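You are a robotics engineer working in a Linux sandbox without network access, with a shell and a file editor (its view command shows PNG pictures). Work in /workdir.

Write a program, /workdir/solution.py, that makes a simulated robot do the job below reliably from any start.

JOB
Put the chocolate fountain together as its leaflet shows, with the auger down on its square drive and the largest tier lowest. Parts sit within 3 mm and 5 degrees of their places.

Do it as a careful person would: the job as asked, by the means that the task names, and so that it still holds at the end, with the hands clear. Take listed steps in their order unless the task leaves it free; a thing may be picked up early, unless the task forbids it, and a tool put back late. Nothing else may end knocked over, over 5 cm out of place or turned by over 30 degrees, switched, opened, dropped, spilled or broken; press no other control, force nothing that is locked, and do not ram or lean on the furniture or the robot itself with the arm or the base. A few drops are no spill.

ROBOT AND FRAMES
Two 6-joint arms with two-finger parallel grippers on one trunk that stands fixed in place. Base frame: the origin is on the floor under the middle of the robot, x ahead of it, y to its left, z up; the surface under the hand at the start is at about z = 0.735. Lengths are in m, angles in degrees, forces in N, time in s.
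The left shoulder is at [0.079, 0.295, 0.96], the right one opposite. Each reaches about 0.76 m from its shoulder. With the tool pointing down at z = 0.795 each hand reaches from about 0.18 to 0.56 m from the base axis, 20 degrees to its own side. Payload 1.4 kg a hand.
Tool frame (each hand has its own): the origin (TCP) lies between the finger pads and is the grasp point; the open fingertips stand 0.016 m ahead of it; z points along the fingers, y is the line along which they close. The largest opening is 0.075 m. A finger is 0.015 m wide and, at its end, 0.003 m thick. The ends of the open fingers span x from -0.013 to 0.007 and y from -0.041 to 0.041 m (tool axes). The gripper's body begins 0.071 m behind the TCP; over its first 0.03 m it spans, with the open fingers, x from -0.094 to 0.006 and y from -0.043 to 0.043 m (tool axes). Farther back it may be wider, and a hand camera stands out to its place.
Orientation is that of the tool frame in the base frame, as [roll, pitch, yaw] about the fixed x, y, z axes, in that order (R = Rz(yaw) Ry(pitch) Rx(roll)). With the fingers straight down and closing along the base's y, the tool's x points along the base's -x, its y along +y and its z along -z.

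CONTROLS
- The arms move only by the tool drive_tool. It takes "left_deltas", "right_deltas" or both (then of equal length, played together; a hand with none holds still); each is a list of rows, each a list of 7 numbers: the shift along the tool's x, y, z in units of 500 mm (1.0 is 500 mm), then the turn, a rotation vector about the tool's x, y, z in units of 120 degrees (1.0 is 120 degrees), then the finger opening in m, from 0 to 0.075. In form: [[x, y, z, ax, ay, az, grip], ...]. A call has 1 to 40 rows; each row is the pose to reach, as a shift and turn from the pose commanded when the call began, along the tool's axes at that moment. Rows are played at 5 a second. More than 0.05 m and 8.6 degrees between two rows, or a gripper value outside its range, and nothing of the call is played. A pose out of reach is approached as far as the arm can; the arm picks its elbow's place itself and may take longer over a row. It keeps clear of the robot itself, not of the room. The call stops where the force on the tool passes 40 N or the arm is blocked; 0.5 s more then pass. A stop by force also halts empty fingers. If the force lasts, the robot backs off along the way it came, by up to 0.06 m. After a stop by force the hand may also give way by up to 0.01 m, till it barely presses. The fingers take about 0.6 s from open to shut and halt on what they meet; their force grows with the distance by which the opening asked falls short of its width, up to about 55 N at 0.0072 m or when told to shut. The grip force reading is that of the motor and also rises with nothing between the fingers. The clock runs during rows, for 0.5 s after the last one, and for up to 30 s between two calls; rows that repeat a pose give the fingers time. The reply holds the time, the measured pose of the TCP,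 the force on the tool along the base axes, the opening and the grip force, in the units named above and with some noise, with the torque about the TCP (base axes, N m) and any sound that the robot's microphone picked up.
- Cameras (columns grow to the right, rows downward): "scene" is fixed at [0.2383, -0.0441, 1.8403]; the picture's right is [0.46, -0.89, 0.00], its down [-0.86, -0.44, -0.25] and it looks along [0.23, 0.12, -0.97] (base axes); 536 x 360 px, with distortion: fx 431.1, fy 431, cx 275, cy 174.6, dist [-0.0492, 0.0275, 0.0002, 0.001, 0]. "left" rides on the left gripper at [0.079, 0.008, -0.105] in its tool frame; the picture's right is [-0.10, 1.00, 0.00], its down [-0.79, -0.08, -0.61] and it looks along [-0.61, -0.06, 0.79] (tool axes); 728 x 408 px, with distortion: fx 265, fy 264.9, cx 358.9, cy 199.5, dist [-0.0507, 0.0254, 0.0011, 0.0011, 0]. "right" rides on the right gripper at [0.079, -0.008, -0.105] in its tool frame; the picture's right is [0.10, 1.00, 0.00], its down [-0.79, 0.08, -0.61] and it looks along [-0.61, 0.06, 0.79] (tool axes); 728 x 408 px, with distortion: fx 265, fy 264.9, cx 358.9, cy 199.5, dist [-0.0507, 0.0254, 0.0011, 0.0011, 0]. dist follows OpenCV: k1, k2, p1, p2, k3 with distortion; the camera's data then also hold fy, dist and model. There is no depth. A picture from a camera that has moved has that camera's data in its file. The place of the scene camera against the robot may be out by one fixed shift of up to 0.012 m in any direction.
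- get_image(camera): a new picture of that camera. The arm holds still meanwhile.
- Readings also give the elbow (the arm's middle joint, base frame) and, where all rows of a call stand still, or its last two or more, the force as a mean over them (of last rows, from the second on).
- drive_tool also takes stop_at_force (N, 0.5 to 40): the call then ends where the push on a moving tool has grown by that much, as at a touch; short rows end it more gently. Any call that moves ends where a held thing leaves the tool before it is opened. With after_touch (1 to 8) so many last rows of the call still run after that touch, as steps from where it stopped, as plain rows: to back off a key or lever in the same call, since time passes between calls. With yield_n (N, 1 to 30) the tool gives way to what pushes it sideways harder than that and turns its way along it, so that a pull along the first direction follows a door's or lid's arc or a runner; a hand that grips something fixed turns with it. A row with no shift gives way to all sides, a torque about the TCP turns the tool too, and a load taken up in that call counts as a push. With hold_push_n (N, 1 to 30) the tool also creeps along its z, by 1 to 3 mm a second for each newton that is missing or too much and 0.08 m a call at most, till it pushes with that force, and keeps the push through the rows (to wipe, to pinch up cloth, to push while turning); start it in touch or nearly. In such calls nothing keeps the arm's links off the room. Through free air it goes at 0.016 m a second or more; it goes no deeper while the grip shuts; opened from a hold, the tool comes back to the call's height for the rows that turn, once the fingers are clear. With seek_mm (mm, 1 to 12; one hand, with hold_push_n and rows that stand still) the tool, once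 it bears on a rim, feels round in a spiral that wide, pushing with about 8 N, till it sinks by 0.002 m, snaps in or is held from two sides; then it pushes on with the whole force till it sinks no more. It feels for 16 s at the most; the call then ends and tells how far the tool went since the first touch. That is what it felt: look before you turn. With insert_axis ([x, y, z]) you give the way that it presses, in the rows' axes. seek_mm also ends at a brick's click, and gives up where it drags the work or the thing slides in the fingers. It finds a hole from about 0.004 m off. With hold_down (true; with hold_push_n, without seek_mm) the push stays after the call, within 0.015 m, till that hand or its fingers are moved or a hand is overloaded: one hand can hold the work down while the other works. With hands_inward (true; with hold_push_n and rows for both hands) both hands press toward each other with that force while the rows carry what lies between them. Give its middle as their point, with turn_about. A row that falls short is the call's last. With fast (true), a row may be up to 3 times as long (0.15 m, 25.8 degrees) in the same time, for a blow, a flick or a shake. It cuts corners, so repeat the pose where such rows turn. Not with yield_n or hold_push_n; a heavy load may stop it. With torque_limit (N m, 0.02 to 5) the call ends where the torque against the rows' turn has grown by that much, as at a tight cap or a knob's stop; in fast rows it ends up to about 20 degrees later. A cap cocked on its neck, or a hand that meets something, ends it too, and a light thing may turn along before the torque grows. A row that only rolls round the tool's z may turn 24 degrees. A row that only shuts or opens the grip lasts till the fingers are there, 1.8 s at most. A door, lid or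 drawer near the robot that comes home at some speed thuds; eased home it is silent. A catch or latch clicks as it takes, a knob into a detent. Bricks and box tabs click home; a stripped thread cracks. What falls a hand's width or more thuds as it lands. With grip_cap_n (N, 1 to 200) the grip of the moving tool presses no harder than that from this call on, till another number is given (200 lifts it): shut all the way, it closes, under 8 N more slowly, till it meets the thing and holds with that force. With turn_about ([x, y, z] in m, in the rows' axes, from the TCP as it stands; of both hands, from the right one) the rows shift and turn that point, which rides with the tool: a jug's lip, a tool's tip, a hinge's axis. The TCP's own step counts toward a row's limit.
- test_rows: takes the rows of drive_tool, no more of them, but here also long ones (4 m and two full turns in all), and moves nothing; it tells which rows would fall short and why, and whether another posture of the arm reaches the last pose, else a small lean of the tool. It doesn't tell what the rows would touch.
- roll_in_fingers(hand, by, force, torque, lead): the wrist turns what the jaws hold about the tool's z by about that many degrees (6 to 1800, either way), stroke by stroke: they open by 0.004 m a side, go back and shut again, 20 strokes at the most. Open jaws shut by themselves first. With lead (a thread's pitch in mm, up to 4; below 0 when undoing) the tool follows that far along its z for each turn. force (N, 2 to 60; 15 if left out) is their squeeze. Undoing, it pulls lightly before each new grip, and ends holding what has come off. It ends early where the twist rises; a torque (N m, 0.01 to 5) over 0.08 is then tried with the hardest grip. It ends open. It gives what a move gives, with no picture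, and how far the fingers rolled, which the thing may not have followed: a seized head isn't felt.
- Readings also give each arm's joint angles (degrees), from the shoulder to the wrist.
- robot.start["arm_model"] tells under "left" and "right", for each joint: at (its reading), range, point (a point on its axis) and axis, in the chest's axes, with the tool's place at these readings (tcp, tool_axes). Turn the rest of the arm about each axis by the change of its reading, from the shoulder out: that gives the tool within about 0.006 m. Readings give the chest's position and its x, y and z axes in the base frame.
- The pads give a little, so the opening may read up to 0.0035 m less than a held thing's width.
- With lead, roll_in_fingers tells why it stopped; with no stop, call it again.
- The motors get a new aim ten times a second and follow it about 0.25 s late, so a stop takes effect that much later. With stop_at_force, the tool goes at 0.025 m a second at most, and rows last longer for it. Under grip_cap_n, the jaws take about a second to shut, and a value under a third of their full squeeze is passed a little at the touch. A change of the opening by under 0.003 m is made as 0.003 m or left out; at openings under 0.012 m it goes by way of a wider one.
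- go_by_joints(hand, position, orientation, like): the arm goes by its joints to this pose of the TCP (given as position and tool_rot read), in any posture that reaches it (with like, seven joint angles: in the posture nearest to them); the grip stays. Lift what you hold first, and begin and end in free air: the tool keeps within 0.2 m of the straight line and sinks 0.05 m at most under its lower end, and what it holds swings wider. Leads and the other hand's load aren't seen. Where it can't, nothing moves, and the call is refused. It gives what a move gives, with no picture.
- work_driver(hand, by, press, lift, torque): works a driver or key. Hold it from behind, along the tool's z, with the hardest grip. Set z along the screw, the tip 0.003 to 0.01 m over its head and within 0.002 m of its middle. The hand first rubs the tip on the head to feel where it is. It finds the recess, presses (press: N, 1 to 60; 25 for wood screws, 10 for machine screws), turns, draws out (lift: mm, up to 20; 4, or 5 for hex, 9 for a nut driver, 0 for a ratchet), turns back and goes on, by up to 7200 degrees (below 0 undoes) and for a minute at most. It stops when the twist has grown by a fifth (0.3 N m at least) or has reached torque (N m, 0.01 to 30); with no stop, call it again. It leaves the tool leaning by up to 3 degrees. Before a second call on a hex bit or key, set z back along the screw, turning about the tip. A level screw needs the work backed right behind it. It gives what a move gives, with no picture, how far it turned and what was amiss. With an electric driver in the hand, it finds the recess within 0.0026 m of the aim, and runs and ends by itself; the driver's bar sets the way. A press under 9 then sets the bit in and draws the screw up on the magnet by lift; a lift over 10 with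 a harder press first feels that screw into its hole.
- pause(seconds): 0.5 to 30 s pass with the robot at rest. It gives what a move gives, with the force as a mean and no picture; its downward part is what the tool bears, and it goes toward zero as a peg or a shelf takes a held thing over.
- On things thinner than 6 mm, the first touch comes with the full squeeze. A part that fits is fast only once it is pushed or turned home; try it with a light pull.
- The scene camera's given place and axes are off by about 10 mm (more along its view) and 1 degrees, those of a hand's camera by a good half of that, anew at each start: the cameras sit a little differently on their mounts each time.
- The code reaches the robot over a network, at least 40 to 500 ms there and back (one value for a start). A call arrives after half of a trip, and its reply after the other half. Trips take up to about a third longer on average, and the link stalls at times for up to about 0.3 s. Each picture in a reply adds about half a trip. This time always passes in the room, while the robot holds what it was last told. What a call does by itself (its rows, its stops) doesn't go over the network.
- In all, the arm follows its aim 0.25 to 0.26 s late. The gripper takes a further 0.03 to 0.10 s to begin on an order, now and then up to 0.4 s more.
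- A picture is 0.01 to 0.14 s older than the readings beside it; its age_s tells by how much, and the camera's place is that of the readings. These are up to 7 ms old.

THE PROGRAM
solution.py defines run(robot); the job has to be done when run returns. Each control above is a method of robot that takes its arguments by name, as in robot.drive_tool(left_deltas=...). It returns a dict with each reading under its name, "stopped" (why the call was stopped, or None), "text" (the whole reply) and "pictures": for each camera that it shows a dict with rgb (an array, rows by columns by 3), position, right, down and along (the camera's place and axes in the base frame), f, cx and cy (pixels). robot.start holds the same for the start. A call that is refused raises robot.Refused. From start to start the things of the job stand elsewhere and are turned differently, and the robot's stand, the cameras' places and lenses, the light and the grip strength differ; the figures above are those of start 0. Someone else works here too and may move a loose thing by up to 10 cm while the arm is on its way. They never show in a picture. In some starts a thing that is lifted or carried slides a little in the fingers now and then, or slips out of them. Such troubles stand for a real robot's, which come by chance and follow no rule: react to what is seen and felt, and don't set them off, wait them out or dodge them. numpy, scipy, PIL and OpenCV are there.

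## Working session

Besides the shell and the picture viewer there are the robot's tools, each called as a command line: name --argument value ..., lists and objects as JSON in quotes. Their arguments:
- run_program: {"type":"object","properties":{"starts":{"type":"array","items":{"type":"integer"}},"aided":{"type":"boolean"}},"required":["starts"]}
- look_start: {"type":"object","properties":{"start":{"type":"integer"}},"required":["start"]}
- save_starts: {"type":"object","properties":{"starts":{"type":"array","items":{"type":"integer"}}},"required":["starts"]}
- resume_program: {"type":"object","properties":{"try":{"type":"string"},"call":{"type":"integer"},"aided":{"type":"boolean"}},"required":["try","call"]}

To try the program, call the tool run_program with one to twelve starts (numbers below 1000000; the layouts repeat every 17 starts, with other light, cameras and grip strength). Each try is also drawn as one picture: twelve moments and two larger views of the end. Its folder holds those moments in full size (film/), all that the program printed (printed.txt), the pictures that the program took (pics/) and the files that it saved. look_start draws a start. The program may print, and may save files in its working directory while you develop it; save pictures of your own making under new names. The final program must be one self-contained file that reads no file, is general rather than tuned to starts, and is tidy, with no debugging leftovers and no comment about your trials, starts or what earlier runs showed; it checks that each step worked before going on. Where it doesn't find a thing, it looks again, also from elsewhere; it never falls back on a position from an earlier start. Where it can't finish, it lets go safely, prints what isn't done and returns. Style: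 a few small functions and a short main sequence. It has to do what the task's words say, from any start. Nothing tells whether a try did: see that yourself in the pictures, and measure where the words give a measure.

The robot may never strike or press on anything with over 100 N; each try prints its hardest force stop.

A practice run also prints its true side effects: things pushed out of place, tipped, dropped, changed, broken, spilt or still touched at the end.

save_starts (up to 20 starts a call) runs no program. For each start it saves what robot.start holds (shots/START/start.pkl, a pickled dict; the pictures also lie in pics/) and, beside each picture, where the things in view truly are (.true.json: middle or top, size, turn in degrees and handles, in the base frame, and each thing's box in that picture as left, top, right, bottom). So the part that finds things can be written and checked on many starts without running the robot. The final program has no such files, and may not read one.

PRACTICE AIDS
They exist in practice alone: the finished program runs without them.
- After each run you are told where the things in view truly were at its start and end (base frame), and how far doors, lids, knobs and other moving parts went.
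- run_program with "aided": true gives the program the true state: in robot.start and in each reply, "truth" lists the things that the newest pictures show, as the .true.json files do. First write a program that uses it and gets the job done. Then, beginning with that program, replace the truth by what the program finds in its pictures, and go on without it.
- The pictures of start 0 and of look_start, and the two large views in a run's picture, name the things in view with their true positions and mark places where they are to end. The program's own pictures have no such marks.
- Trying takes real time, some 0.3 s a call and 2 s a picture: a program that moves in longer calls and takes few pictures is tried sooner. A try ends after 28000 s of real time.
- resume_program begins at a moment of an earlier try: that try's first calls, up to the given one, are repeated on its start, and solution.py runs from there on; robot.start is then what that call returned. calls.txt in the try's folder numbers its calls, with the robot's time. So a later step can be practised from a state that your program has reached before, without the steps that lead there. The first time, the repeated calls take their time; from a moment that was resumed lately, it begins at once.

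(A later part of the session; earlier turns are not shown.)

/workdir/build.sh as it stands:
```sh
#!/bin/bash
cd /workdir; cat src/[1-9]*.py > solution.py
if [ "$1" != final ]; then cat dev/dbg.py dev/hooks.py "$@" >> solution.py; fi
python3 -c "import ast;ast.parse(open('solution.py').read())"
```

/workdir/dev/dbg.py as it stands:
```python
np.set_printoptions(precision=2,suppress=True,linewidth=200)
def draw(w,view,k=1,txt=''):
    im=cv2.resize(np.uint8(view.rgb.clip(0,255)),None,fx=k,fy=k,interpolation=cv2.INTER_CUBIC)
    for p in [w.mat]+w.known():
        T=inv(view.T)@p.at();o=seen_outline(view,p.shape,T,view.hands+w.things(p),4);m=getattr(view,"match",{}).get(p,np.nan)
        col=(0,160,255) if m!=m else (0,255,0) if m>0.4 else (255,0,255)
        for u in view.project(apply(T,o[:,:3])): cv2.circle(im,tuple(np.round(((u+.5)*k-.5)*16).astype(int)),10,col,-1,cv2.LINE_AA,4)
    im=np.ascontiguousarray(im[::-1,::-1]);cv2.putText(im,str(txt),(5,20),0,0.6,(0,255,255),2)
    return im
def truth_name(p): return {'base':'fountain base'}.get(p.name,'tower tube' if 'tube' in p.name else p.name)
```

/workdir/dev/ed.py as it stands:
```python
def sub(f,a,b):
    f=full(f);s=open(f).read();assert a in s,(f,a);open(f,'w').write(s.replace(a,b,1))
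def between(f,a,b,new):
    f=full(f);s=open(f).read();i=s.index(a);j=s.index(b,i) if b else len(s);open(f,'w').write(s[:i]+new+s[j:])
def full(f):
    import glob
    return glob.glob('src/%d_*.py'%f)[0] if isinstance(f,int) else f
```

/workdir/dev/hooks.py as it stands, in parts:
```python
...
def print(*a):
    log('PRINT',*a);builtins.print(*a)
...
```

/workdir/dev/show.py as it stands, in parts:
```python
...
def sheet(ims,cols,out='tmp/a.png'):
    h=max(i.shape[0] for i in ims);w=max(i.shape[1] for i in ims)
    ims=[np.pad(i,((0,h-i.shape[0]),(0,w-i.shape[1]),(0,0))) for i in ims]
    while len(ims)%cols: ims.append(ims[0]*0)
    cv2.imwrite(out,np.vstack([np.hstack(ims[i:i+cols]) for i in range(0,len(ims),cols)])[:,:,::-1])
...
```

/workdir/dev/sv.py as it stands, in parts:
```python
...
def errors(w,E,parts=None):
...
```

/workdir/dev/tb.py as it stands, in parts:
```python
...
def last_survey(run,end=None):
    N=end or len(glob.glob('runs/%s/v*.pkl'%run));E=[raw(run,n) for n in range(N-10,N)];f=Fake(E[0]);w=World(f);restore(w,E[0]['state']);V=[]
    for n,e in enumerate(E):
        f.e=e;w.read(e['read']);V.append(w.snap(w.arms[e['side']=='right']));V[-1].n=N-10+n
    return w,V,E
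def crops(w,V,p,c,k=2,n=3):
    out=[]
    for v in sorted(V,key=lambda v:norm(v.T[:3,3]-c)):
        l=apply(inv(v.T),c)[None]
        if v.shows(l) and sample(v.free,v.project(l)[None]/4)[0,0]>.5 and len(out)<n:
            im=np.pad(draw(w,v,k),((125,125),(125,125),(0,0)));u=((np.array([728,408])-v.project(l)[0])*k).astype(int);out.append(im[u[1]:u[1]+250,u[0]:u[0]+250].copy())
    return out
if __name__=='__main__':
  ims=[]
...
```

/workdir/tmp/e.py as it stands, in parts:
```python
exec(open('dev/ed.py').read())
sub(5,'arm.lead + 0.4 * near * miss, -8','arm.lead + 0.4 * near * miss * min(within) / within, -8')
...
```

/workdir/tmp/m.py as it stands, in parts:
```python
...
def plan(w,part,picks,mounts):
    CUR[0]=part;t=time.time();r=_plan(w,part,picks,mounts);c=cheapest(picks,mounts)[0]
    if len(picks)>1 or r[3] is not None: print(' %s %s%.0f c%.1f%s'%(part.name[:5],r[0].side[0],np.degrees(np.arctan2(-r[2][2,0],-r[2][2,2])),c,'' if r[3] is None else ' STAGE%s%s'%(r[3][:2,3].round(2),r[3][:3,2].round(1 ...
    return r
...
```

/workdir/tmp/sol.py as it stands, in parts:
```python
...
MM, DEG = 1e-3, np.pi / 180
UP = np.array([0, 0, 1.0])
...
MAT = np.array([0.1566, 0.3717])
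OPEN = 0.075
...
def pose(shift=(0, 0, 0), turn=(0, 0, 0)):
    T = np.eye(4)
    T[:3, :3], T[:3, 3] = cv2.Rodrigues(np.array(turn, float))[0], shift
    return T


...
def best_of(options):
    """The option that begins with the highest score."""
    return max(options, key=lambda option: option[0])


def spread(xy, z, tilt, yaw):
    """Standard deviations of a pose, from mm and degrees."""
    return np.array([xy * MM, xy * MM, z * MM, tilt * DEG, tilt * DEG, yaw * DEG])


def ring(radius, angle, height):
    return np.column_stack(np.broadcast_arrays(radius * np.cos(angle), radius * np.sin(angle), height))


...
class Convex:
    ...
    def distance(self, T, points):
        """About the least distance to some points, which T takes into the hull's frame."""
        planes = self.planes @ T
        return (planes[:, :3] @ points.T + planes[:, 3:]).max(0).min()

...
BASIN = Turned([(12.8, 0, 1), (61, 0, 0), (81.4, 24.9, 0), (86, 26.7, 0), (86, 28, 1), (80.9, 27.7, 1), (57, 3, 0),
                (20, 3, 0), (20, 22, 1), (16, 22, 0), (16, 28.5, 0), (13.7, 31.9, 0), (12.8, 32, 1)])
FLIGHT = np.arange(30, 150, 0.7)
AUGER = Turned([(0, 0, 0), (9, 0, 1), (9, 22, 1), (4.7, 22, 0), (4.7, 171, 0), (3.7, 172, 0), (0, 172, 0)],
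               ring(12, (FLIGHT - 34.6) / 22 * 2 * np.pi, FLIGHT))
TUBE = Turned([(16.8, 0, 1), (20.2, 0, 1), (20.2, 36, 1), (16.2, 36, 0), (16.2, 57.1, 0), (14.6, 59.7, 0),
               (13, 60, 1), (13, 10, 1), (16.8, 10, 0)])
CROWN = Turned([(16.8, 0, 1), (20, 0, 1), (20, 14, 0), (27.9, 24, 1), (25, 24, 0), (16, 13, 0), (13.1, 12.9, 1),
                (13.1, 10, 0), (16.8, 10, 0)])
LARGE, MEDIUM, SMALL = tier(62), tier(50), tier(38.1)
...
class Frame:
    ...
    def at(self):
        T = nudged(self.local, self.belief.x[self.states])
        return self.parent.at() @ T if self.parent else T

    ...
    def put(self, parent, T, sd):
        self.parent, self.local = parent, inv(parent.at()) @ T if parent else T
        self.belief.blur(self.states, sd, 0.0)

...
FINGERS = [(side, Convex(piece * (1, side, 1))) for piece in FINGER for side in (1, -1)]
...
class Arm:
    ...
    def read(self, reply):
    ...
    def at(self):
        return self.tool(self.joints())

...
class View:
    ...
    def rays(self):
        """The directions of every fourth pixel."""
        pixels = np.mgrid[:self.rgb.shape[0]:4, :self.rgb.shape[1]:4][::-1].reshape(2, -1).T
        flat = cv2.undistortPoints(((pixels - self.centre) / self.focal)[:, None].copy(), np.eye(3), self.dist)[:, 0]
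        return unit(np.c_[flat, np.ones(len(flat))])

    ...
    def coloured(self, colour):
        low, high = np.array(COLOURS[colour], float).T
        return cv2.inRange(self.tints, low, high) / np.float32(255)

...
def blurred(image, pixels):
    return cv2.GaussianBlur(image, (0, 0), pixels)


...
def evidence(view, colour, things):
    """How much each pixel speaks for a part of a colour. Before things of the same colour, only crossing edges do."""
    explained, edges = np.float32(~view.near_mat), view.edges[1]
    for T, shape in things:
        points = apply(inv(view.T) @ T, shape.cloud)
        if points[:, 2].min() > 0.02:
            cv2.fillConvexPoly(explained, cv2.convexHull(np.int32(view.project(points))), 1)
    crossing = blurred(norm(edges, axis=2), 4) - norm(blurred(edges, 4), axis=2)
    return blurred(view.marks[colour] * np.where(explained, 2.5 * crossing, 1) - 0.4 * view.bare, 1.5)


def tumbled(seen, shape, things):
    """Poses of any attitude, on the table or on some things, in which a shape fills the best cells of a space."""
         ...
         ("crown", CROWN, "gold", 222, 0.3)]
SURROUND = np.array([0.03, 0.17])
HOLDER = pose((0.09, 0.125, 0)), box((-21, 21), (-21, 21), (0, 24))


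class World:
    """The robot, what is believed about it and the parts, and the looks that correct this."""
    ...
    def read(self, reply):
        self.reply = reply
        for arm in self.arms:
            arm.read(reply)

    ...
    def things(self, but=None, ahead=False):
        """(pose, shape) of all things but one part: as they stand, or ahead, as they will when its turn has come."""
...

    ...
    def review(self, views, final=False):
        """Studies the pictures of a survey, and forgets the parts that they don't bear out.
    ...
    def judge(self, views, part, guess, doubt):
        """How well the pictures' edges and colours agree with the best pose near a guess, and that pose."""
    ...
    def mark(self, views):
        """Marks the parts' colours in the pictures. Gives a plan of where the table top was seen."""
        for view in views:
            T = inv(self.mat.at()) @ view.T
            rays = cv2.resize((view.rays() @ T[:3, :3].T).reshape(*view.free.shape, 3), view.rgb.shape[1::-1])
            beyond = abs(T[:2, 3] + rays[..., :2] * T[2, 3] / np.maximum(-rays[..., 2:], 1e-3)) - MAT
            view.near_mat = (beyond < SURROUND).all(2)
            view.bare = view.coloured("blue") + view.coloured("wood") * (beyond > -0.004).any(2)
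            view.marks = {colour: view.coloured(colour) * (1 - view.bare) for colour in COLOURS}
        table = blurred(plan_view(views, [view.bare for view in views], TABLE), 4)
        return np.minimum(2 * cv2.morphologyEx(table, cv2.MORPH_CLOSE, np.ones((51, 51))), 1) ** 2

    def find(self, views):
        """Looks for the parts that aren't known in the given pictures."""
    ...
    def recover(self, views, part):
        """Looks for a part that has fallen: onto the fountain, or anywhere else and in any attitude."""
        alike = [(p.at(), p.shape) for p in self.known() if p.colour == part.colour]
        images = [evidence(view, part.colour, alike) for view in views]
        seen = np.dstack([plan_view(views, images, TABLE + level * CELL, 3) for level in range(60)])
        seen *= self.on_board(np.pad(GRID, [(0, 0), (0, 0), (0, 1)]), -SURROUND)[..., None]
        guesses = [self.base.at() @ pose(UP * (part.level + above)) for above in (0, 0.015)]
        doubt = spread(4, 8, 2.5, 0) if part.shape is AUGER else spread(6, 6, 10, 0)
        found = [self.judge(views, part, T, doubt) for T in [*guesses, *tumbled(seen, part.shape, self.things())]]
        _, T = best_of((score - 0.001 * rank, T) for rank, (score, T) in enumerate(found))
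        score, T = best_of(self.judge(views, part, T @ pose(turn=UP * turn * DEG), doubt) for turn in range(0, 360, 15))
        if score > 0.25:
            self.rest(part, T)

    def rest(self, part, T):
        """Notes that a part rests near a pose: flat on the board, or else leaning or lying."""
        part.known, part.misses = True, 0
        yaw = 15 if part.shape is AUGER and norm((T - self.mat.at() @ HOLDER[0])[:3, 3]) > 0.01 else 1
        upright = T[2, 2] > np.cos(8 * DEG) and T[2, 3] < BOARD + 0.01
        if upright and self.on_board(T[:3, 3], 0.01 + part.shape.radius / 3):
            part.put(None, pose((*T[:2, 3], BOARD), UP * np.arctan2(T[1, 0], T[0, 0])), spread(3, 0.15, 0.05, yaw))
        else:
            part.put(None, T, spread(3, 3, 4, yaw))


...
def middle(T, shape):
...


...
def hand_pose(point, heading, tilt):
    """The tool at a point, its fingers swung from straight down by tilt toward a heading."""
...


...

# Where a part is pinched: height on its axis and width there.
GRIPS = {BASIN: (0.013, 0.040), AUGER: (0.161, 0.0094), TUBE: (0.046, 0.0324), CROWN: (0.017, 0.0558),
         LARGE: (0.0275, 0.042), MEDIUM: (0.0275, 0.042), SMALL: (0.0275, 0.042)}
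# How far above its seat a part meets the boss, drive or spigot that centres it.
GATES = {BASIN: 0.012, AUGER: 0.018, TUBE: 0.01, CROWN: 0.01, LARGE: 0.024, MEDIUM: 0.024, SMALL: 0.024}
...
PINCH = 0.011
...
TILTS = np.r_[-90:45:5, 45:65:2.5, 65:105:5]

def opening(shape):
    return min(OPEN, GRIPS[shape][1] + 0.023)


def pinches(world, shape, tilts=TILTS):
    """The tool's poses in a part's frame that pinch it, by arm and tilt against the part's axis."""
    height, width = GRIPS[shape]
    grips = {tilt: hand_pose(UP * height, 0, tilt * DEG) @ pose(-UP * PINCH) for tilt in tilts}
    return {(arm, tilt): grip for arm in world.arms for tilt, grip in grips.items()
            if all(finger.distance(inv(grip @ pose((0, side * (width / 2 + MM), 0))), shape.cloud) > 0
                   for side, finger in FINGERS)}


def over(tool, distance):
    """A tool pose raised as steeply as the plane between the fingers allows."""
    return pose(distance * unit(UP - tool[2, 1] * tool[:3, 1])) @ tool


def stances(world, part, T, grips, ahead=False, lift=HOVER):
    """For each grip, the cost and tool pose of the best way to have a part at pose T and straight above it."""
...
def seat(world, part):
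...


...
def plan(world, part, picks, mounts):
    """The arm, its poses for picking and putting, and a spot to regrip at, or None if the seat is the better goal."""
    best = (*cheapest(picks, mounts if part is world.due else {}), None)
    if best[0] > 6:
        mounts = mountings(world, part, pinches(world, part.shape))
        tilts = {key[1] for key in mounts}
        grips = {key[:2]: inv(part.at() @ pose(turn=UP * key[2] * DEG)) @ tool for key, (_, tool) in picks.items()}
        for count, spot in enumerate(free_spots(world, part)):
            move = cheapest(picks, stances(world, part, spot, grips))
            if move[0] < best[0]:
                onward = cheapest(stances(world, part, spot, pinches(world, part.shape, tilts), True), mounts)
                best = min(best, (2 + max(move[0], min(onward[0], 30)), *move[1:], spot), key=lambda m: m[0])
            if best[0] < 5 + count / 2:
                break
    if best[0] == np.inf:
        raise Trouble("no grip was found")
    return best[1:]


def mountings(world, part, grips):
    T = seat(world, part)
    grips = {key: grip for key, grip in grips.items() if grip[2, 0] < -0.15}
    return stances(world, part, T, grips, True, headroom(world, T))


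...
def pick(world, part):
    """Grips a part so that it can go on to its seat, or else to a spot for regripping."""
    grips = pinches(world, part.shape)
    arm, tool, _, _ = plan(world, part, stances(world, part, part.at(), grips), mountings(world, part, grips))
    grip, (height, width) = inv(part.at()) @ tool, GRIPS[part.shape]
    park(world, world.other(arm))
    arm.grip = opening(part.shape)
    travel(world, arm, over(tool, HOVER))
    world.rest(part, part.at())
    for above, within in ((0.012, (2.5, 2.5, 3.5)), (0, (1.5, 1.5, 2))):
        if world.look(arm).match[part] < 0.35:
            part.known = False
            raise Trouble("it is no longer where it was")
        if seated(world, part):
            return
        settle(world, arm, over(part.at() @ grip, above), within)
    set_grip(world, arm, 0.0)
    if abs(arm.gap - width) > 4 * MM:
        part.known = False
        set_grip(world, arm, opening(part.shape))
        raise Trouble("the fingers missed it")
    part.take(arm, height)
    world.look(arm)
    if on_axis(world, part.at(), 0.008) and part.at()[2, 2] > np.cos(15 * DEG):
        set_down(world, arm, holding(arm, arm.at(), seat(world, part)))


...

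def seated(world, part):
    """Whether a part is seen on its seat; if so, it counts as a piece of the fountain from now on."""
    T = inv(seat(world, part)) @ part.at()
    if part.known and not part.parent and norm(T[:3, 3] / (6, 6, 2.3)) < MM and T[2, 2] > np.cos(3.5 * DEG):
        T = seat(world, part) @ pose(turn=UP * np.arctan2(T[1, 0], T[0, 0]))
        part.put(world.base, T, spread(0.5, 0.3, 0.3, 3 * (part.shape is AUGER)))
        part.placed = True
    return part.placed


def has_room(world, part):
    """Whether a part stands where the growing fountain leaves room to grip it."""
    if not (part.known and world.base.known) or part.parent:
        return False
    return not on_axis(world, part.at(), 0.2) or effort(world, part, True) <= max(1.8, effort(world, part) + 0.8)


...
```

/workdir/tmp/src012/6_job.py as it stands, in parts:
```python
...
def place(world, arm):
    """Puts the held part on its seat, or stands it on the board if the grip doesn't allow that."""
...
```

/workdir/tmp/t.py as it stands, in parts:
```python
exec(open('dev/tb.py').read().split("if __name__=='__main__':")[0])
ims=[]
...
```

View /workdir/tmp/a.png

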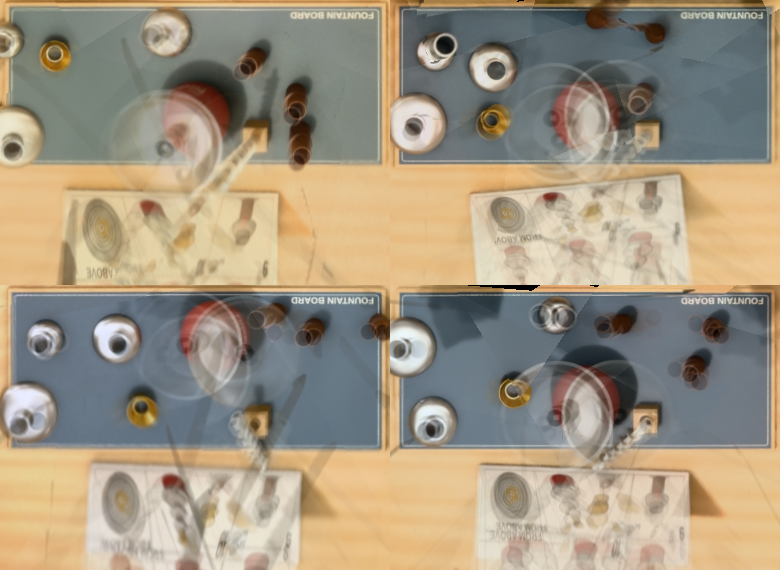

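```bash
cd /workdir && export OMP_NUM_THREADS=1 OPENBLAS_NUM_THREADS=1 && rm -rf tmp/src018 && cp -r src tmp/src018 && python3 - <<'E'
exec(open('dev/ed.py').read())
sub(1,'''FLIGHT = np.arange(30, 150, 0.7)''','''FLIGHT, PITCH = np.arange(30, 150, 0.7), 22''')
sub(1,'(FLIGHT - 34.6) / 22 *','(FLIGHT - 34.6) / PITCH *')
sub(4,'''            beyond = abs(T[:2, 3] + rays[..., :2] * T[2, 3] / np.maximum(-rays[..., 2:], 1e-3)) - MAT
            view.near_mat = (beyond < SURROUND).all(2)
            view.bare = view.coloured("blue") + view.coloured("wood") * (beyond > -0.004).any(2)
''','''            on_mat = T[:2, 3] + rays[..., :2] * T[2, 3] / np.maximum(-rays[..., 2:], 1e-3)
            view.near_mat = (abs(on_mat) < MAT + SURROUND).all(2)
            view.lettered = cv2.inRange(on_mat, *LETTERING) > 0
            view.bare = view.coloured("blue") + view.coloured("wood") * (abs(on_mat) > MAT - 0.004).any(2)
''')
sub(4,'''SURROUND = np.array([0.03, 0.17])
''','''SURROUND = np.array([0.03, 0.17])
LETTERING = np.array([(-0.16, 0.185), (-0.127, 0.375)])
''')
sub(3,'''    return blurred(view.marks[colour] * np.where(explained, 2.5 * crossing, 1) - 0.4 * view.bare, 1.5)
''','''    weight = np.where(explained, 2.5 * crossing, ~view.lettered)
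    return blurred(view.marks[colour] * weight - 0.4 * view.bare, 1.5)
''')
sub(4,'''        guesses = [self.base.at() @ pose(UP * (part.level + above)) for above in (0, 0.015)]
        doubt = spread(4, 8, 2.5, 0) if part.shape is AUGER else spread(6, 6, 10, 0)
        found = [self.judge(views, part, T, doubt) for T in [*guesses, *tumbled(seen, part.shape, self.things())]]
''','''        guesses = [self.base.at() @ pose(UP * (part.level + above)) for above in (0, 0.015)]
        guesses += [T for T in tumbled(seen, part.shape, self.things()) if T[2, 2] > -0.7 or part.shape is not AUGER]
        doubt = spread(4, 8, 2.5, 0) if part.shape is AUGER else spread(6, 6, 10, 0)
        found = [self.judge(views, part, T, doubt) for T in guesses]
''')
E
cat > dev/ta.py <<'E'
# auger re-detection on all recorded surveys with a fallen auger: ta.py k n
exec(open('dev/tb.py').read().split("if __name__=='__main__':")[0])
import re
def surveys(run):
    n=len(glob.glob('runs/%s/v*.pkl'%run));L=[i for i in range(10,n) if not os.path.exists('runs/%s/o%03d.jpg'%(run,i))]
    return [L[i]+1 for i in range(9,len(L),10) if L[i]-L[i-9]==9]
CASES=[('017_start%d'%s,None) for s in (68,69,70,74,75,77,80)]+[('018_start%d'%s,e) for s,k in ((83,2),(85,2),(86,2),(87,1),(90,3),(91,1),(96,2)) for e in surveys('018_start%d'%s)[:k]]
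if __name__=='__main__':
  ims=[]
  for run,e in CASES[int(sys.argv[1])::int(sys.argv[2])]:
    w,V,E=last_survey(run,e);p=w.auger;p.known=False;w.review(V);w.find(V);w.review(V)
    k0=p.known;p.known=False;t0=time.time();J=[];w.judge=lambda *a:J.append(World.judge(w,*a)) or J[-1]
    w.recover(V,p);t1=time.time();k=p.known;w.rest(p,best_of(J[-24:])[1]);j0=errors(w,E[-5:]+E[2:5],[p]);w.review(V);w.review(V,True);S=np.array([j[0] for j in J]);c=middle(p.at(),p.shape);kk=p.known;p.known=True
    print(run[-2:],e,'holder'*k0,'first %.2f #%d other %.2f second %.2f'%(S[:-24].max(),S[:-24].argmax(),max([s for s,T in J if norm(middle(T,p.shape)-c)>0.04],default=0),S[-24:].max()),j0,'final',kk,errors(w,E,[p]),[round(100*v.match[p]) for v in V if v.match[p]>=0],'%.0fs'%(t1-t0),flush=True)
    ims+=crops(w,V,p,middle(p.at(),p.shape))
  sheet(ims,6);os.rename('tmp/a.png','tmp/a%s.png'%sys.argv[1])
E
cat > dev/ta.sh <<'E'
export OMP_NUM_THREADS=1 OPENBLAS_NUM_THREADS=1
(python3 dev/ta.py 0 2 > tmp/o1.txt 2>&1 & python3 dev/ta.py 1 2 > tmp/o2.txt 2>&1; wait); cat tmp/o1.txt tmp/o2.txt | tr -d "'" | sed 's/\[auger/[/g' | sort
E
timeout 570 bash dev/ta.sh
```

```text
68 None  first 0.31 #27 other 0.26 second 0.37 [ d3 t13/17] final True [ d4 t14/17] [33, 74, 74, 74, 75] 9s
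69 None  first 0.61 #12 other 0.45 second 0.63 [ d4 t90/90] final True [ d2 t90/90] [82, 83, 95] 11s
70 None  first 0.42 #11 other 0.24 second 0.51 [ d1 t95/95] final True [ d1 t95/95] [78, 74, 73, 70, 56, 56] 9s
74 None  first 0.44 #8 other 0.32 second 0.47 [ d1 t0/0] final True [ d1 t0/0] [66, 74, 67] 11s
75 None  first 0.33 #3 other 0.28 second 0.34 [ d1 t0/0] final True [ d1 t0/0] [59, 65, 53, 55, 73] 14s
77 None  first 0.28 #13 other 0.19 second 0.38 [ d19 t17/17] final True [ d19 t17/17] [59, 64, 59, 45] 11s
80 None  first 0.47 #10 other 0.17 second 0.47 [ d1 t0/0] final True [ d1 t0/0] [83, 68, 63, 83] 10s
83 38  first 0.32 #26 other 0.32 second 0.33 [ d55 t125/103] final False [ d59 t129/103] [] 15s
83 49  first 0.29 #12 other 0.26 second 0.33 [ d15 t103/103] final True [ d19 t121/103] [38, 52, 26] 9s
85 37  first 0.17 #3 other 0.16 second 0.18 [ d42 t132/23] final True [ d35 t137/23] [38, 50, 26, 30, 27, 43] 13s
85 49  first 0.25 #9 other 0.24 second 0.25 [ d82 t43/23] final True [ d84 t43/23] [60, 57] 10s
86 37  first 0.26 #22 other 0.17 second 0.31 [ d226 t134/90] final True [ d226 t134/90] [18, 17, 5, 69, 45, 24] 10s
86 49  first 0.19 #22 other 0.16 second 0.25 [ d193 t39/90] final False [ d202 t33/90] [] 17s
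87 38  first 0.35 #9 other 0.15 second 0.43 [ d13 t15/15] final True [ d12 t14/15] [68, 55, 56, 62, 62, 62, 72] 11s
90 37  first 0.22 #5 other 0.17 second 0.24 [ d21 t26/26] final True [ d20 t24/26] [67, 43, 50, 26, 30, 36] 8s
90 47  first 0.35 #2 other 0.19 second 0.44 [ d1 t27/26] final True [ d2 t25/26] [74, 70, 67, 32] 14s
90 61  first 0.35 #2 other 0.18 second 0.42 [ d4 t80/81] final True [ d6 t80/81] [69, 65, 34, 65, 56, 67] 9s
91 38  first 0.31 #2 other 0.22 second 0.34 [ d4 t116/116] final True [ d1 t116/116] [74, 61, 10, 39, 39, 47, 59] 14s
96 38  first 0.35 #50 other 0.26 second 0.38 [ d2 t107/106] final True [ d3 t107/106] [56, 67, 72, 72] 10s
96 48  first 0.47 #25 other 0.29 second 0.47 [ d3 t106/106] final True [ d2 t106/106] [73, 67, 67] 9s
```

View /workdir/tmp/a0.png

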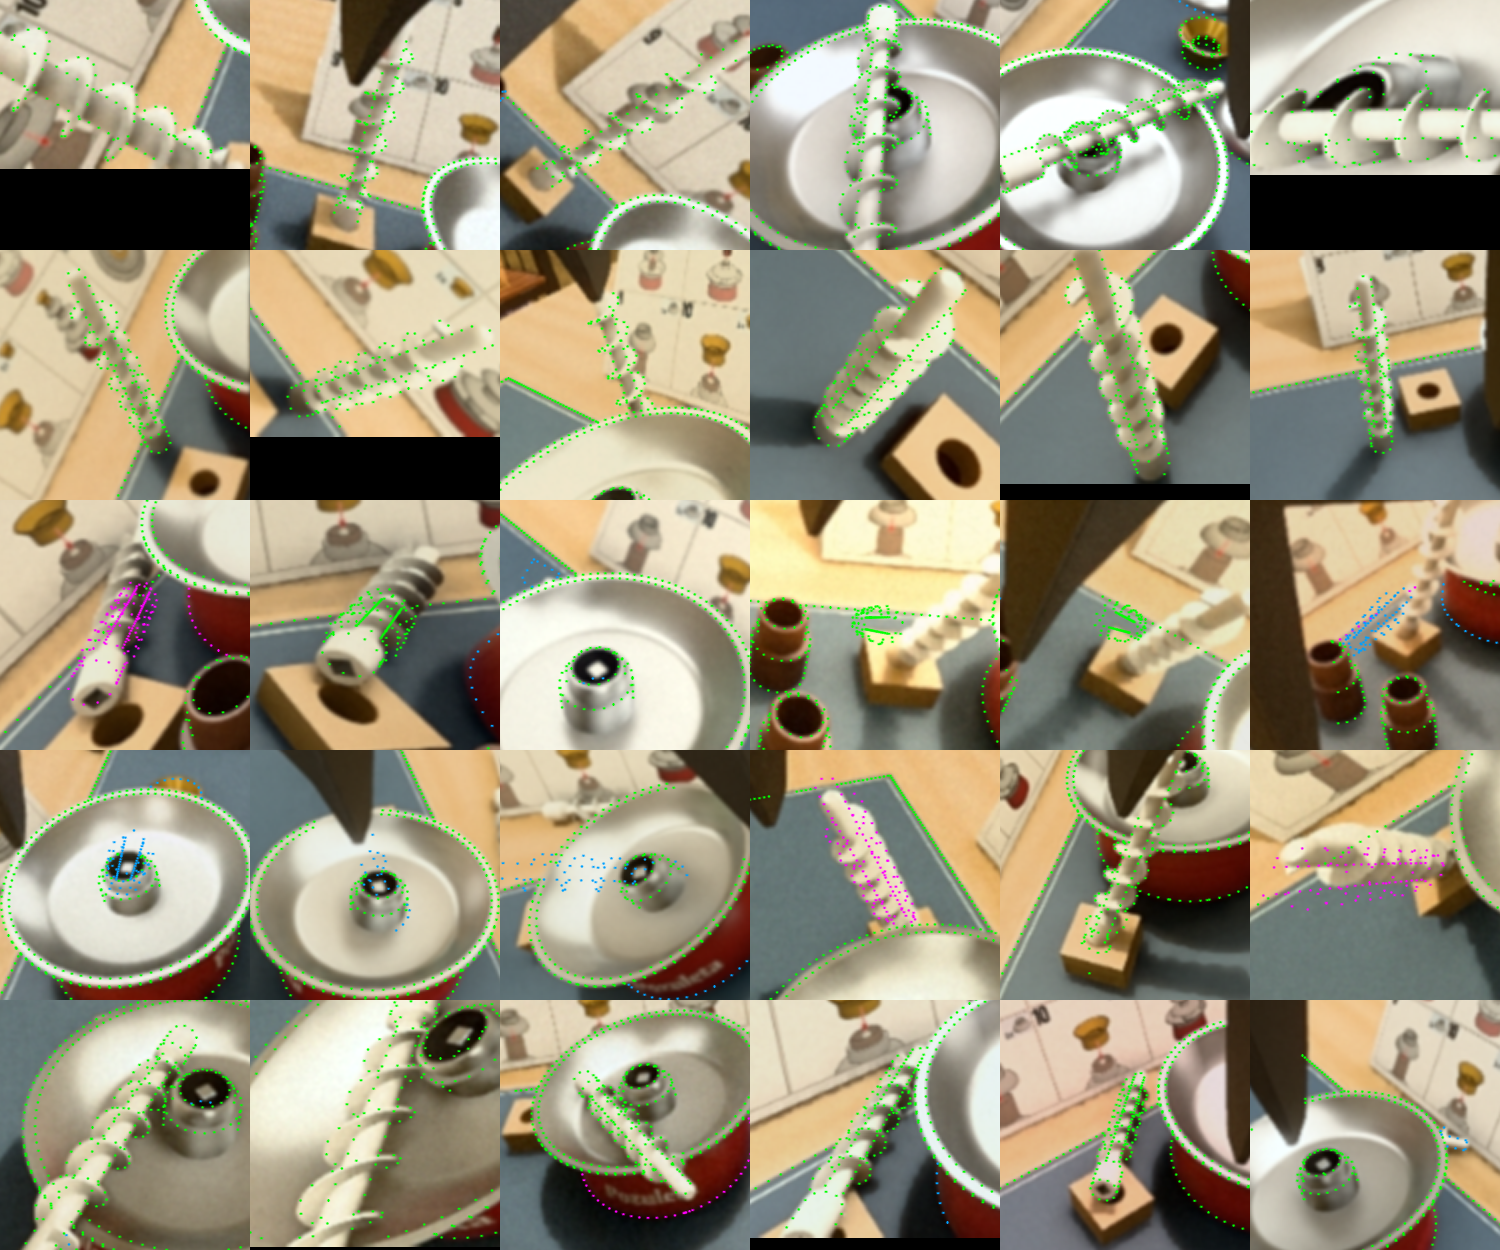

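```bash
cd /workdir && export OMP_NUM_THREADS=1 OPENBLAS_NUM_THREADS=1 && python3 - <<'E'
exec(open('dev/ed.py').read())
between(4,'''        guesses = [self.base.at() @ pose(UP * (part.level + above))''','''    def rest(''','''        guesses = [self.base.at() @ pose(UP * (part.level + above)) for above in (0, 0.015)]
        guesses += tumbled(seen, part.shape, self.things())
        if part.shape is AUGER:
            score, T = self.judge_auger(views, guesses)
        else:
            found = [self.judge(views, part, T, spread(6, 6, 10, 0)) for T in guesses]
            _, T = best_of((score - 0.001 * rank, T) for rank, (score, T) in enumerate(found))
            score, T = best_of(self.judge(views, part, T, spread(6, 6, 10, 0)) for _ in range(24))
        if score > 0.25:
            self.rest(part, T)

    def judge_auger(self, views, guesses):
        """As judge, for the best of some guesses, or for the auger leaning in its holder."""
        guesses += [self.mat.at() @ HOLDER[0] @ pose(UP * 0.018, lean) for lean in ring(20 * DEG, np.arange(16) * np.pi / 8, 0)]
        found = [self.judge(views, self.auger, T, spread(4, 8, 3, 0)) for T in guesses if T[2, 2] > -0.7]
        found = [self.judge(views, self.auger, T @ pose(turn=UP * turn * DEG), spread(3, 4, 2, 0))
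                 for _, T in sorted(found, key=lambda f: -f[0])[:6] for turn in range(0, 360, 60)]
        return self.unscrew(views, best_of(found)[1])

    def unscrew(self, views, T):
        """The flight looks alike all along a screw motion: finds the auger's place on that from its ends."""
        return best_of(self.judge(views, self.auger, T @ pose(UP * turns * PITCH * MM, UP * turns * 2 * np.pi), spread(1, 0.5, 0.5, 0))
                       for turns in np.linspace(-1.5, 1.5, 37))

''')
s=open('dev/ta.py').read()
s=s.replace("J[-24:]","J[-37:]").replace("S[:-24]","S[:-73]").replace("S[-24:]","S[-37:]").replace("'%.0fs'%(t1-t0),","'%.0fs'%(t1-t0),' '.join('%d'%(100*(x-S[-37:].min())) for x in S[-37:]),")
open('dev/ta.py','w').write(s)
E
timeout 570 bash dev/ta.sh
```

```text
68 None  first 0.33 #68 other 0.27 second 0.37 [ d3 t16/17] final True [ d9 t13/17] [54, 66, 70, 73, 76] 12s 4 7 7 11 9 2 8 10 9 8 6 7 10 11 5 10 10 12 14 11 13 9 10 14 7 10 4 8 3 6 4 6 3 4 5 0 2
69 None  first 0.63 #12 other 0.45 second 0.63 [ d2 t90/90] final True [ d2 t90/90] [79, 84, 93] 16s 10 9 11 9 13 12 12 14 16 9 15 15 10 19 13 21 21 22 26 22 22 16 15 15 14 9 10 10 12 8 9 6 2 0 0 0 1
70 None  first 0.48 #4 other 0.21 second 0.52 [ d2 t95/95] final True [ d1 t94/95] [76, 78, 68, 62, 58, 54] 20s 3 1 3 3 4 7 9 12 10 11 9 12 9 9 8 13 15 18 19 17 20 14 13 7 10 9 4 8 7 5 3 7 2 5 2 0 2
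74 None  first 0.48 #5 other 0.32 second 0.48 [ d1 t0/0] final True [ d0 t0/0] [67, 77, 68] 16s 0 3 4 3 4 9 4 5 5 7 5 11 8 10 11 16 16 18 21 20 18 18 13 14 13 12 10 13 15 12 10 9 5 4 1 0 0
75 None  first 0.30 #2 other 0.21 second 0.33 [ d2 t0/0] final True [ d1 t0/0] [62, 64, 55, 56, 76] 18s 2 0 0 3 5 6 4 5 4 3 4 7 5 6 6 5 10 8 11 9 10 9 11 11 9 5 5 6 4 5 10 8 8 7 6 7 6
77 None  first 0.35 #15 other 0.25 second 0.40 [ d4 t17/17] final True [ d4 t17/17] [58, 70, 63, 52] 11s 11 7 9 9 10 10 9 9 14 9 10 9 12 14 14 15 13 13 17 13 9 10 8 10 7 10 9 7 2 5 7 2 4 0 0 4 3
80 None  first 0.48 #9 other 0.19 second 0.46 [ d0 t0/0] final True [ d1 t0/0] [81, 66, 60, 79] 15s 2 2 0 6 6 3 4 7 6 10 8 11 14 11 16 18 16 15 19 16 15 15 14 10 10 13 11 10 11 8 10 8 6 4 4 3 5
83 38  first 0.36 #34 other 0.25 second 0.33 [ d12 t94/103] final True [ d5 t100/103] [71, 59, 68] 14s 8 3 7 9 11 15 15 11 11 10 5 8 9 9 7 6 14 23 24 24 24 16 13 18 16 15 12 14 12 10 7 7 7 4 3 0 3
83 49  first 0.33 #22 other 0.28 second 0.32 [ d9 t102/103] final True [ d19 t100/103] [49, 27, 41] 13s 1 4 3 7 4 9 10 10 11 7 10 13 15 13 12 13 19 17 19 20 19 15 12 9 14 10 11 9 10 11 8 7 11 11 3 9 0
85 37  first 0.30 #69 other 0.21 second 0.34 [ d3 t22/23] final True [ d2 t22/23] [51, 61, 53, 83] 11s 1 0 0 0 2 2 1 2 3 5 7 8 7 5 8 8 6 9 11 7 7 9 4 3 2 2 3 4 4 4 4 4 4 1 1 5 5
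85 49  first 0.32 #65 other 0.28 second 0.35 [ d6 t22/23] final True [ d20 t23/23] [44, 21, 29, 34, 57] 11s 1 0 0 0 4 6 4 3 6 8 7 7 5 8 7 9 10 7 10 11 7 8 9 6 5 5 2 4 4 3 3 2 4 5 2 2 0
86 37  first 0.29 #4 other 0.31 second 0.32 [ d253 t133/90] final True [ d253 t133/90] [13, 12, 74, 48, 7, 26] 14s 1 2 3 2 6 2 1 2 0 4 0 1 0 1 3 4 1 3 4 1 2 1 2 5 3 3 6 6 5 4 3 4 4 6 2 3 3
86 49  first 0.24 #82 other 0.24 second 0.18 [ d191 t27/90] final False [ d191 t27/90] [] 12s 6 5 4 5 6 5 6 3 6 7 7 6 7 6 7 11 10 15 16 15 13 12 13 10 13 5 6 9 5 10 5 4 2 2 0 1 0
87 38  first 0.39 #10 other 0.22 second 0.40 [ d2 t15/15] final True [ d2 t15/15] [73, 60, 59, 70, 69, 70, 74] 13s 5 4 3 3 5 8 7 6 5 6 7 7 8 6 9 5 8 10 8 10 10 10 9 7 7 5 6 4 7 8 5 3 4 1 2 2 0
90 37  first 0.26 #73 other 0.24 second 0.28 [ d1 t26/26] final True [ d1 t26/26] [80, 65, 46, 40, 36] 16s 0 2 4 6 6 3 4 5 5 5 7 4 12 8 11 9 9 9 13 8 8 8 6 8 8 12 8 10 10 6 8 8 7 7 6 8 1
90 47  first 0.37 #7 other 0.20 second 0.44 [ d1 t26/26] final True [ d1 t26/26] [72, 77, 66, 35] 13s 14 16 14 14 17 14 14 15 17 17 15 13 18 17 16 19 22 21 23 24 12 11 13 10 7 13 12 10 4 1 3 7 3 4 0 5 5
90 61  first 0.40 #2 other 0.26 second 0.44 [ d2 t81/81] final True [ d6 t75/81] [77, 71, 59, 50, 52, 63] 17s 3 2 4 7 5 4 7 8 10 9 14 13 11 13 12 18 11 8 12 11 12 13 11 7 8 7 5 7 6 10 5 9 7 10 7 6 0
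91 38  first 0.27 #2 other 0.23 second 0.27 [ d8 t115/116] final True [ d5 t117/116] [70, 52, 5, 41, 38, 44, 48] 18s 6 5 8 6 12 8 10 9 12 9 5 9 14 15 11 15 15 11 14 12 12 8 12 4 10 6 5 6 3 5 5 6 4 1 4 0 2
96 38  first 0.28 #29 other 0.32 second 0.35 [ d3 t105/106] final True [ d2 t109/106] [54, 54, 60, 62] 15s 8 8 8 7 9 6 9 13 9 11 13 12 14 15 15 18 17 18 18 17 16 15 13 11 10 12 12 13 12 12 12 11 7 3 3 5 0
96 48  first 0.43 #20 other 0.29 second 0.45 [ d2 t106/106] final True [ d3 t106/106] [73, 63, 60] 12s 4 0 0 2 10 8 10 12 16 14 11 16 14 15 18 15 24 31 35 34 32 24 32 22 17 29 20 28 29 24 15 24 20 18 16 14 20
```

```bash
cd /workdir && export OMP_NUM_THREADS=1 OPENBLAS_NUM_THREADS=1 && python3 - <<'E'
exec(open('dev/ed.py').read())
between(6,'# Where a part is pinched','# How far above its seat','''# Where a part can be pinched: height on its axis and width there. The first place serves for mounting it.
GRIPS = {BASIN: [(0.013, 0.040)], AUGER: [(0.161, 0.0094), (0.011, 0.018)], TUBE: [(0.046, 0.0324)],
         CROWN: [(0.017, 0.0558)], LARGE: [(0.0275, 0.042)], MEDIUM: [(0.0275, 0.042)], SMALL: [(0.0275, 0.042)]}
''')
between(6,'def opening(','def over(','''def opening(shape):
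    return min(OPEN, GRIPS[shape][0][1] + 0.023)


def pinches(world, shape):
    """The tool's poses in a part's frame that pinch it, by arm, and by place and tilt against the part's axis."""
    grips = {}
    for (height, width), tilt in product(GRIPS[shape], TILTS):
        grip = hand_pose(UP * height, 0, tilt * DEG) @ pose(-UP * PINCH)
        if all(finger.distance(inv(grip @ pose((0, side * (width / 2 + MM), 0))), shape.cloud) > 0
               for side, finger in FINGERS):
            grips.update({(arm, (height, tilt)): grip for arm in world.arms})
    return grips


''')
sub(6,'''        mounts = mountings(world, part, pinches(world, part.shape))
        tilts = {key[1] for key in mounts}
''','''        regrips = pinches(world, part.shape)
        mounts = mountings(world, part, regrips)
        regrips = {key[:2]: regrips[key[:2]] for key in mounts}
''')
sub(6,'stances(world, part, spot, pinches(world, part.shape, tilts), True)','stances(world, part, spot, regrips, True)')
sub(6,'''    if best[0] == np.inf:
        raise''','''    if best[0] == np.inf:
        part.known = bool(part.parent)
        raise''')
sub(6,'''    T = seat(world, part)
    grips = {key: grip for key, grip in grips.items() if grip[2, 0] < -0.15}
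''','''    """The stances for putting a part on its seat."""
    T, lowest = seat(world, part), GRIPS[part.shape][0][0] - 0.05
    grips = {key: grip for key, grip in grips.items() if grip[2, 0] < -0.15 and grip[2, 3] > lowest}
''')
sub(6,'''    grip, (height, width) = inv(part.at()) @ tool, GRIPS[part.shape]
''','''    grip = inv(part.at()) @ tool
    height, width = min(GRIPS[part.shape], key=lambda place: abs(place[0] - grip[2, 3]))
''')
between(6,'def seated(','def has_room','''def seated(world, part):
    """Whether a part is seen on its seat; if so, it counts as a piece of the fountain from now on.

    The auger either stands on top of the drive or is down on it: a small rise is a misjudged turn of its flight.
    """
    T, is_auger = inv(seat(world, part)) @ part.at(), part is world.auger
    near = norm(T[:3, 3] / (6, 6, 7 if is_auger else 2.3)) < MM and T[2, 2] > np.cos(3.5 * DEG)
    if near and part.known and not part.parent:
        turn = np.arctan2(T[1, 0], T[0, 0]) - 2 * np.pi * T[2, 3] / (PITCH * MM)
        part.put(world.base, seat(world, part) @ pose(turn=UP * turn), spread(0.5, 0.3, 0.3, 6 * is_auger))
        part.placed = True
    return part.placed


''')
sub(4,'part.put(None, T, spread(3, 3, 4, yaw))','part.put(None, T, spread(3, 3, 1.5 if part.shape is AUGER else 4, yaw))')
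E
cat dev/mock.py dev/mm.sh | head -80; grep -n "GRIPS" src/*.py dev/*.py
```

```text
import sys,pickle,json,glob,time
class Mock:
    class Refused(Exception): pass
    def __init__(s,start):
        s.start=pickle.load(open(f'shots/{start}/start.pkl','rb'));s.o={k:v for k,v in s.start.items() if k!='pictures'}
        B=Belief();s.A={k:Arm(B,k) for k in('left','right')};s.n=0;s.rows=0
        for a in s.A.values(): a.read(s.start);a.room=lambda q:min((q-LIMITS[:,0]).min(),(LIMITS[:,1]-q).min())+2*DEG
    def drive_tool(s,**k):
        for side,a in s.A.items():
            rows=k.get(side+'_deltas')
            if rows is None: continue
            assert len(rows)<=40;T0=P=a.tool(a.q);s.n+=1;s.rows+=len(rows)
            for r in rows:
                T=nudged(T0,np.array(r[:6])*np.repeat([.5,120*DEG],3));d=offset(P,T);P=T
                assert norm(d[:3])<0.05 and norm(d[3:])<8.6*DEG,d
                q=a.solve(T);assert q is not None;a.q=q
            R=np.vstack([np.zeros(7),rows]);assert norm(np.diff(R[:,3:6],axis=0),axis=1).max()*120<8.6,'rotvec step'
            s.o[side+'_joint angles']=list(np.insert(a.q/DEG,2,0));s.o[side+'_finger_gap']=rows[-1][6] or s.width(side)
        s.o['stopped']=None;s.o['text']='';return dict(s.o)
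    def width(s,side): return 0.04
def truth_world(start,rng=None):
    r=Mock(start);w=World(r)
    T=json.load(open(glob.glob(f'shots/{start}/pics/*scene.true.json')[0]));T=T if isinstance(T,list) else T.get('things',T)
    b=[t for t in T if 'board' in t['name']][0];w.mat.put(None,pose((*b['centre'][:2],BOARD)),np.zeros(6));w.mat.known=True
    for t in T:
        for p in w.parts:
            if truth_name(p)==t['name'] and not p.known:
                c=np.array(t['centre']);X=pose((*c[:2],BOARD))
                if t['tilt']>60: X=pose(c,UP*{3:60,10:100,16:90}[start]*DEG)@pose((-.03,0,0),(0,np.pi/2,0))
                elif t['tilt']>5: X=pose(c,(-np.sign(c[1])*t['tilt']*DEG,0,0))@pose((0,0,-.016))
                p.put(None,X,np.zeros(6));p.known=True;break
    w.base.placed=True;w.stale=False
    return r,w
def why(w,arm,q):
    O=Obstacles(w,arm);B=arm.bodies(q,arm.gap);N='tipa tipb fina finb cam body rail wrist fore1 fore2 upper load'.split()
    if arm.held: B.append((arm.tool(q)@inv(arm.at())@arm.held.at(),arm.held.shape.hull))
    o=w.other(arm);C=[(p.name,apply(p.at(),p.shape.cloud)) for p in w.known() if p is not arm.held]+[('o-'+n,apply(T,b.cloud)) for n,(T,b) in zip(N,o.bodies(o.joints(),OPEN))]
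    R=[(b.distance(inv(T),c),n,m) for n,(T,b) in zip(N,B) for m,c in C]+[(s.distance(k,apply(T,b.corners)),n,m) for n,(T,b) in zip(N,B) for m,(k,s) in zip(('leaflet','table','board','keepout','shelf'),O.solids)]
    d,n,m=min(R);return '%.0f:%s/%s'%(d/MM,n,m)
export OMP_NUM_THREADS=1 OPENBLAS_NUM_THREADS=1; cd /workdir; cat src/[1-9]*.py > tmp/sol.py
(timeout 560 python3 tmp/m.py $1 > tmp/m1.txt 2>&1 & timeout 560 python3 tmp/m.py $2 > tmp/m2.txt 2>&1; wait); cat tmp/m1.txt tmp/m2.txt | uniq | cut -c1-600
src/6_job.py:4:GRIPS = {BASIN: [(0.013, 0.040)], AUGER: [(0.161, 0.0094), (0.011, 0.018)], TUBE: [(0.046, 0.0324)],
src/6_job.py:16:    return min(OPEN, GRIPS[shape][0][1] + 0.023)
src/6_job.py:22:    for (height, width), tilt in product(GRIPS[shape], TILTS):
src/6_job.py:128:    T, lowest = seat(world, part), GRIPS[part.shape][0][0] - 0.05
src/6_job.py:197:    height, width = min(GRIPS[part.shape], key=lambda place: abs(place[0] - grip[2, 3]))
```

```bash
cd /workdir && export OMP_NUM_THREADS=1 OPENBLAS_NUM_THREADS=1 && sed -i 's/GRIPS\[\([a-z.]*\)\]\[1\]/GRIPS[\1][0][1]/g' tmp/m.py && grep -n GRIPS tmp/m.py; cat > tmp/t.py <<'E'
exec(open('dev/tb.py').read().split("if __name__=='__main__':")[0])
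for a in sys.argv[1:]:
    s,e=a.split(':');run='018_start'+s
    w,V,E=last_survey(run,int(e));p=w.due=w.auger;p.known=False;w.review(V);w.find(V);w.review(V);w.recover(V,p);w.review(V);w.review(V,True)
    t0=time.time();g=pinches(w,AUGER);pk=stances(w,p,p.at(),g)
    print(s,errors(w,E,[p]),{h:round(min([c for k,(c,_) in pk.items() if k[1][0]==h],default=np.inf),1) for h in (0.161,0.011)},end=' ')
    try:
        arm,t1,t2,spot=plan(w,p,pk,mountings(w,p,g));print(arm.side,(inv(p.at())@t1)[:3,3].round(3),None if spot is None else spot[:3,2:].T.round(2).tolist(),'%.0fs'%(time.time()-t0))
    except Trouble as t: print(t)
E
(python3 tmp/t.py 91:38 83:38 85:37 > tmp/o1.txt 2>&1 & python3 tmp/t.py 96:48 87:38 90:61 > tmp/o2.txt 2>&1; wait); cat tmp/o1.txt tmp/o2.txt
```

```text
27:    r.width=lambda side:GRIPS[CUR[0].shape][1]
91 ['auger MISSING'] {0.161: np.float64(0.9), 0.011: np.float64(1.2)} left [-0.01  0.    0.17] None 2s
83 ['auger d5 t103/103'] {0.161: inf, 0.011: inf} no grip was found
85 ['auger d1 t22/23'] {0.161: np.float64(0.5), 0.011: np.float64(11.1)} left [0.   0.01 0.17] None 2s
96 ['auger d2 t106/106'] {0.161: inf, 0.011: np.float64(14.2)} left [0.01 0.01 0.01] [[0.4, -0.92, 0.0], [0.31, -0.08, 0.76]] 3s
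87 ['auger d4 t15/15'] {0.161: np.float64(0.5), 0.011: np.float64(3.8)} left [-0.01 -0.    0.17] None 3s
90 ['auger d8 t80/81'] {0.161: np.float64(0.8), 0.011: np.float64(8.4)} left [-0.01 -0.01  0.17] None 5s
```

```bash
cd /workdir && export OMP_NUM_THREADS=1 OPENBLAS_NUM_THREADS=1 && sed -i 's/GRIPS\[CUR\[0\].shape\]\[1\]/GRIPS[CUR[0].shape][0][1]/' tmp/m.py && bash dev/mm.sh "3" "16" && ./build.sh && rm -rf tmp/src019 && cp -r src tmp/src019; df -h /workdir | tail -1
```

```text
3 [] crown r30 c2.0 STAGE[ 0.4  -0.16][0. 0. 1.]; crown r30 c0.9 STAGE[ 0.42 -0.12][0. 0. 1.]; basin l30 c2.8; auger l30 c1.3; lower l60 c2.2; large r60 c2.7; middl l70 c3.0; mediu r40 c1.8; upper l40 c1.5; small r30 c2.0; crown r40 c1.8;The fountain is complete.
 | 60s calls 264 rows 2248
16 [] basin l55 c3.1; auger r35 c1.4; lower l70 c3.5; large r60 c3.7; middl r40 c1.4; mediu r40 c1.6; upper r45 c1.3; small r48 c1.4; crown r40 c1.7;The fountain is complete.
 | 36s calls 249 rows 2213
/dev/vda        252G   12G   70G  15% /
```

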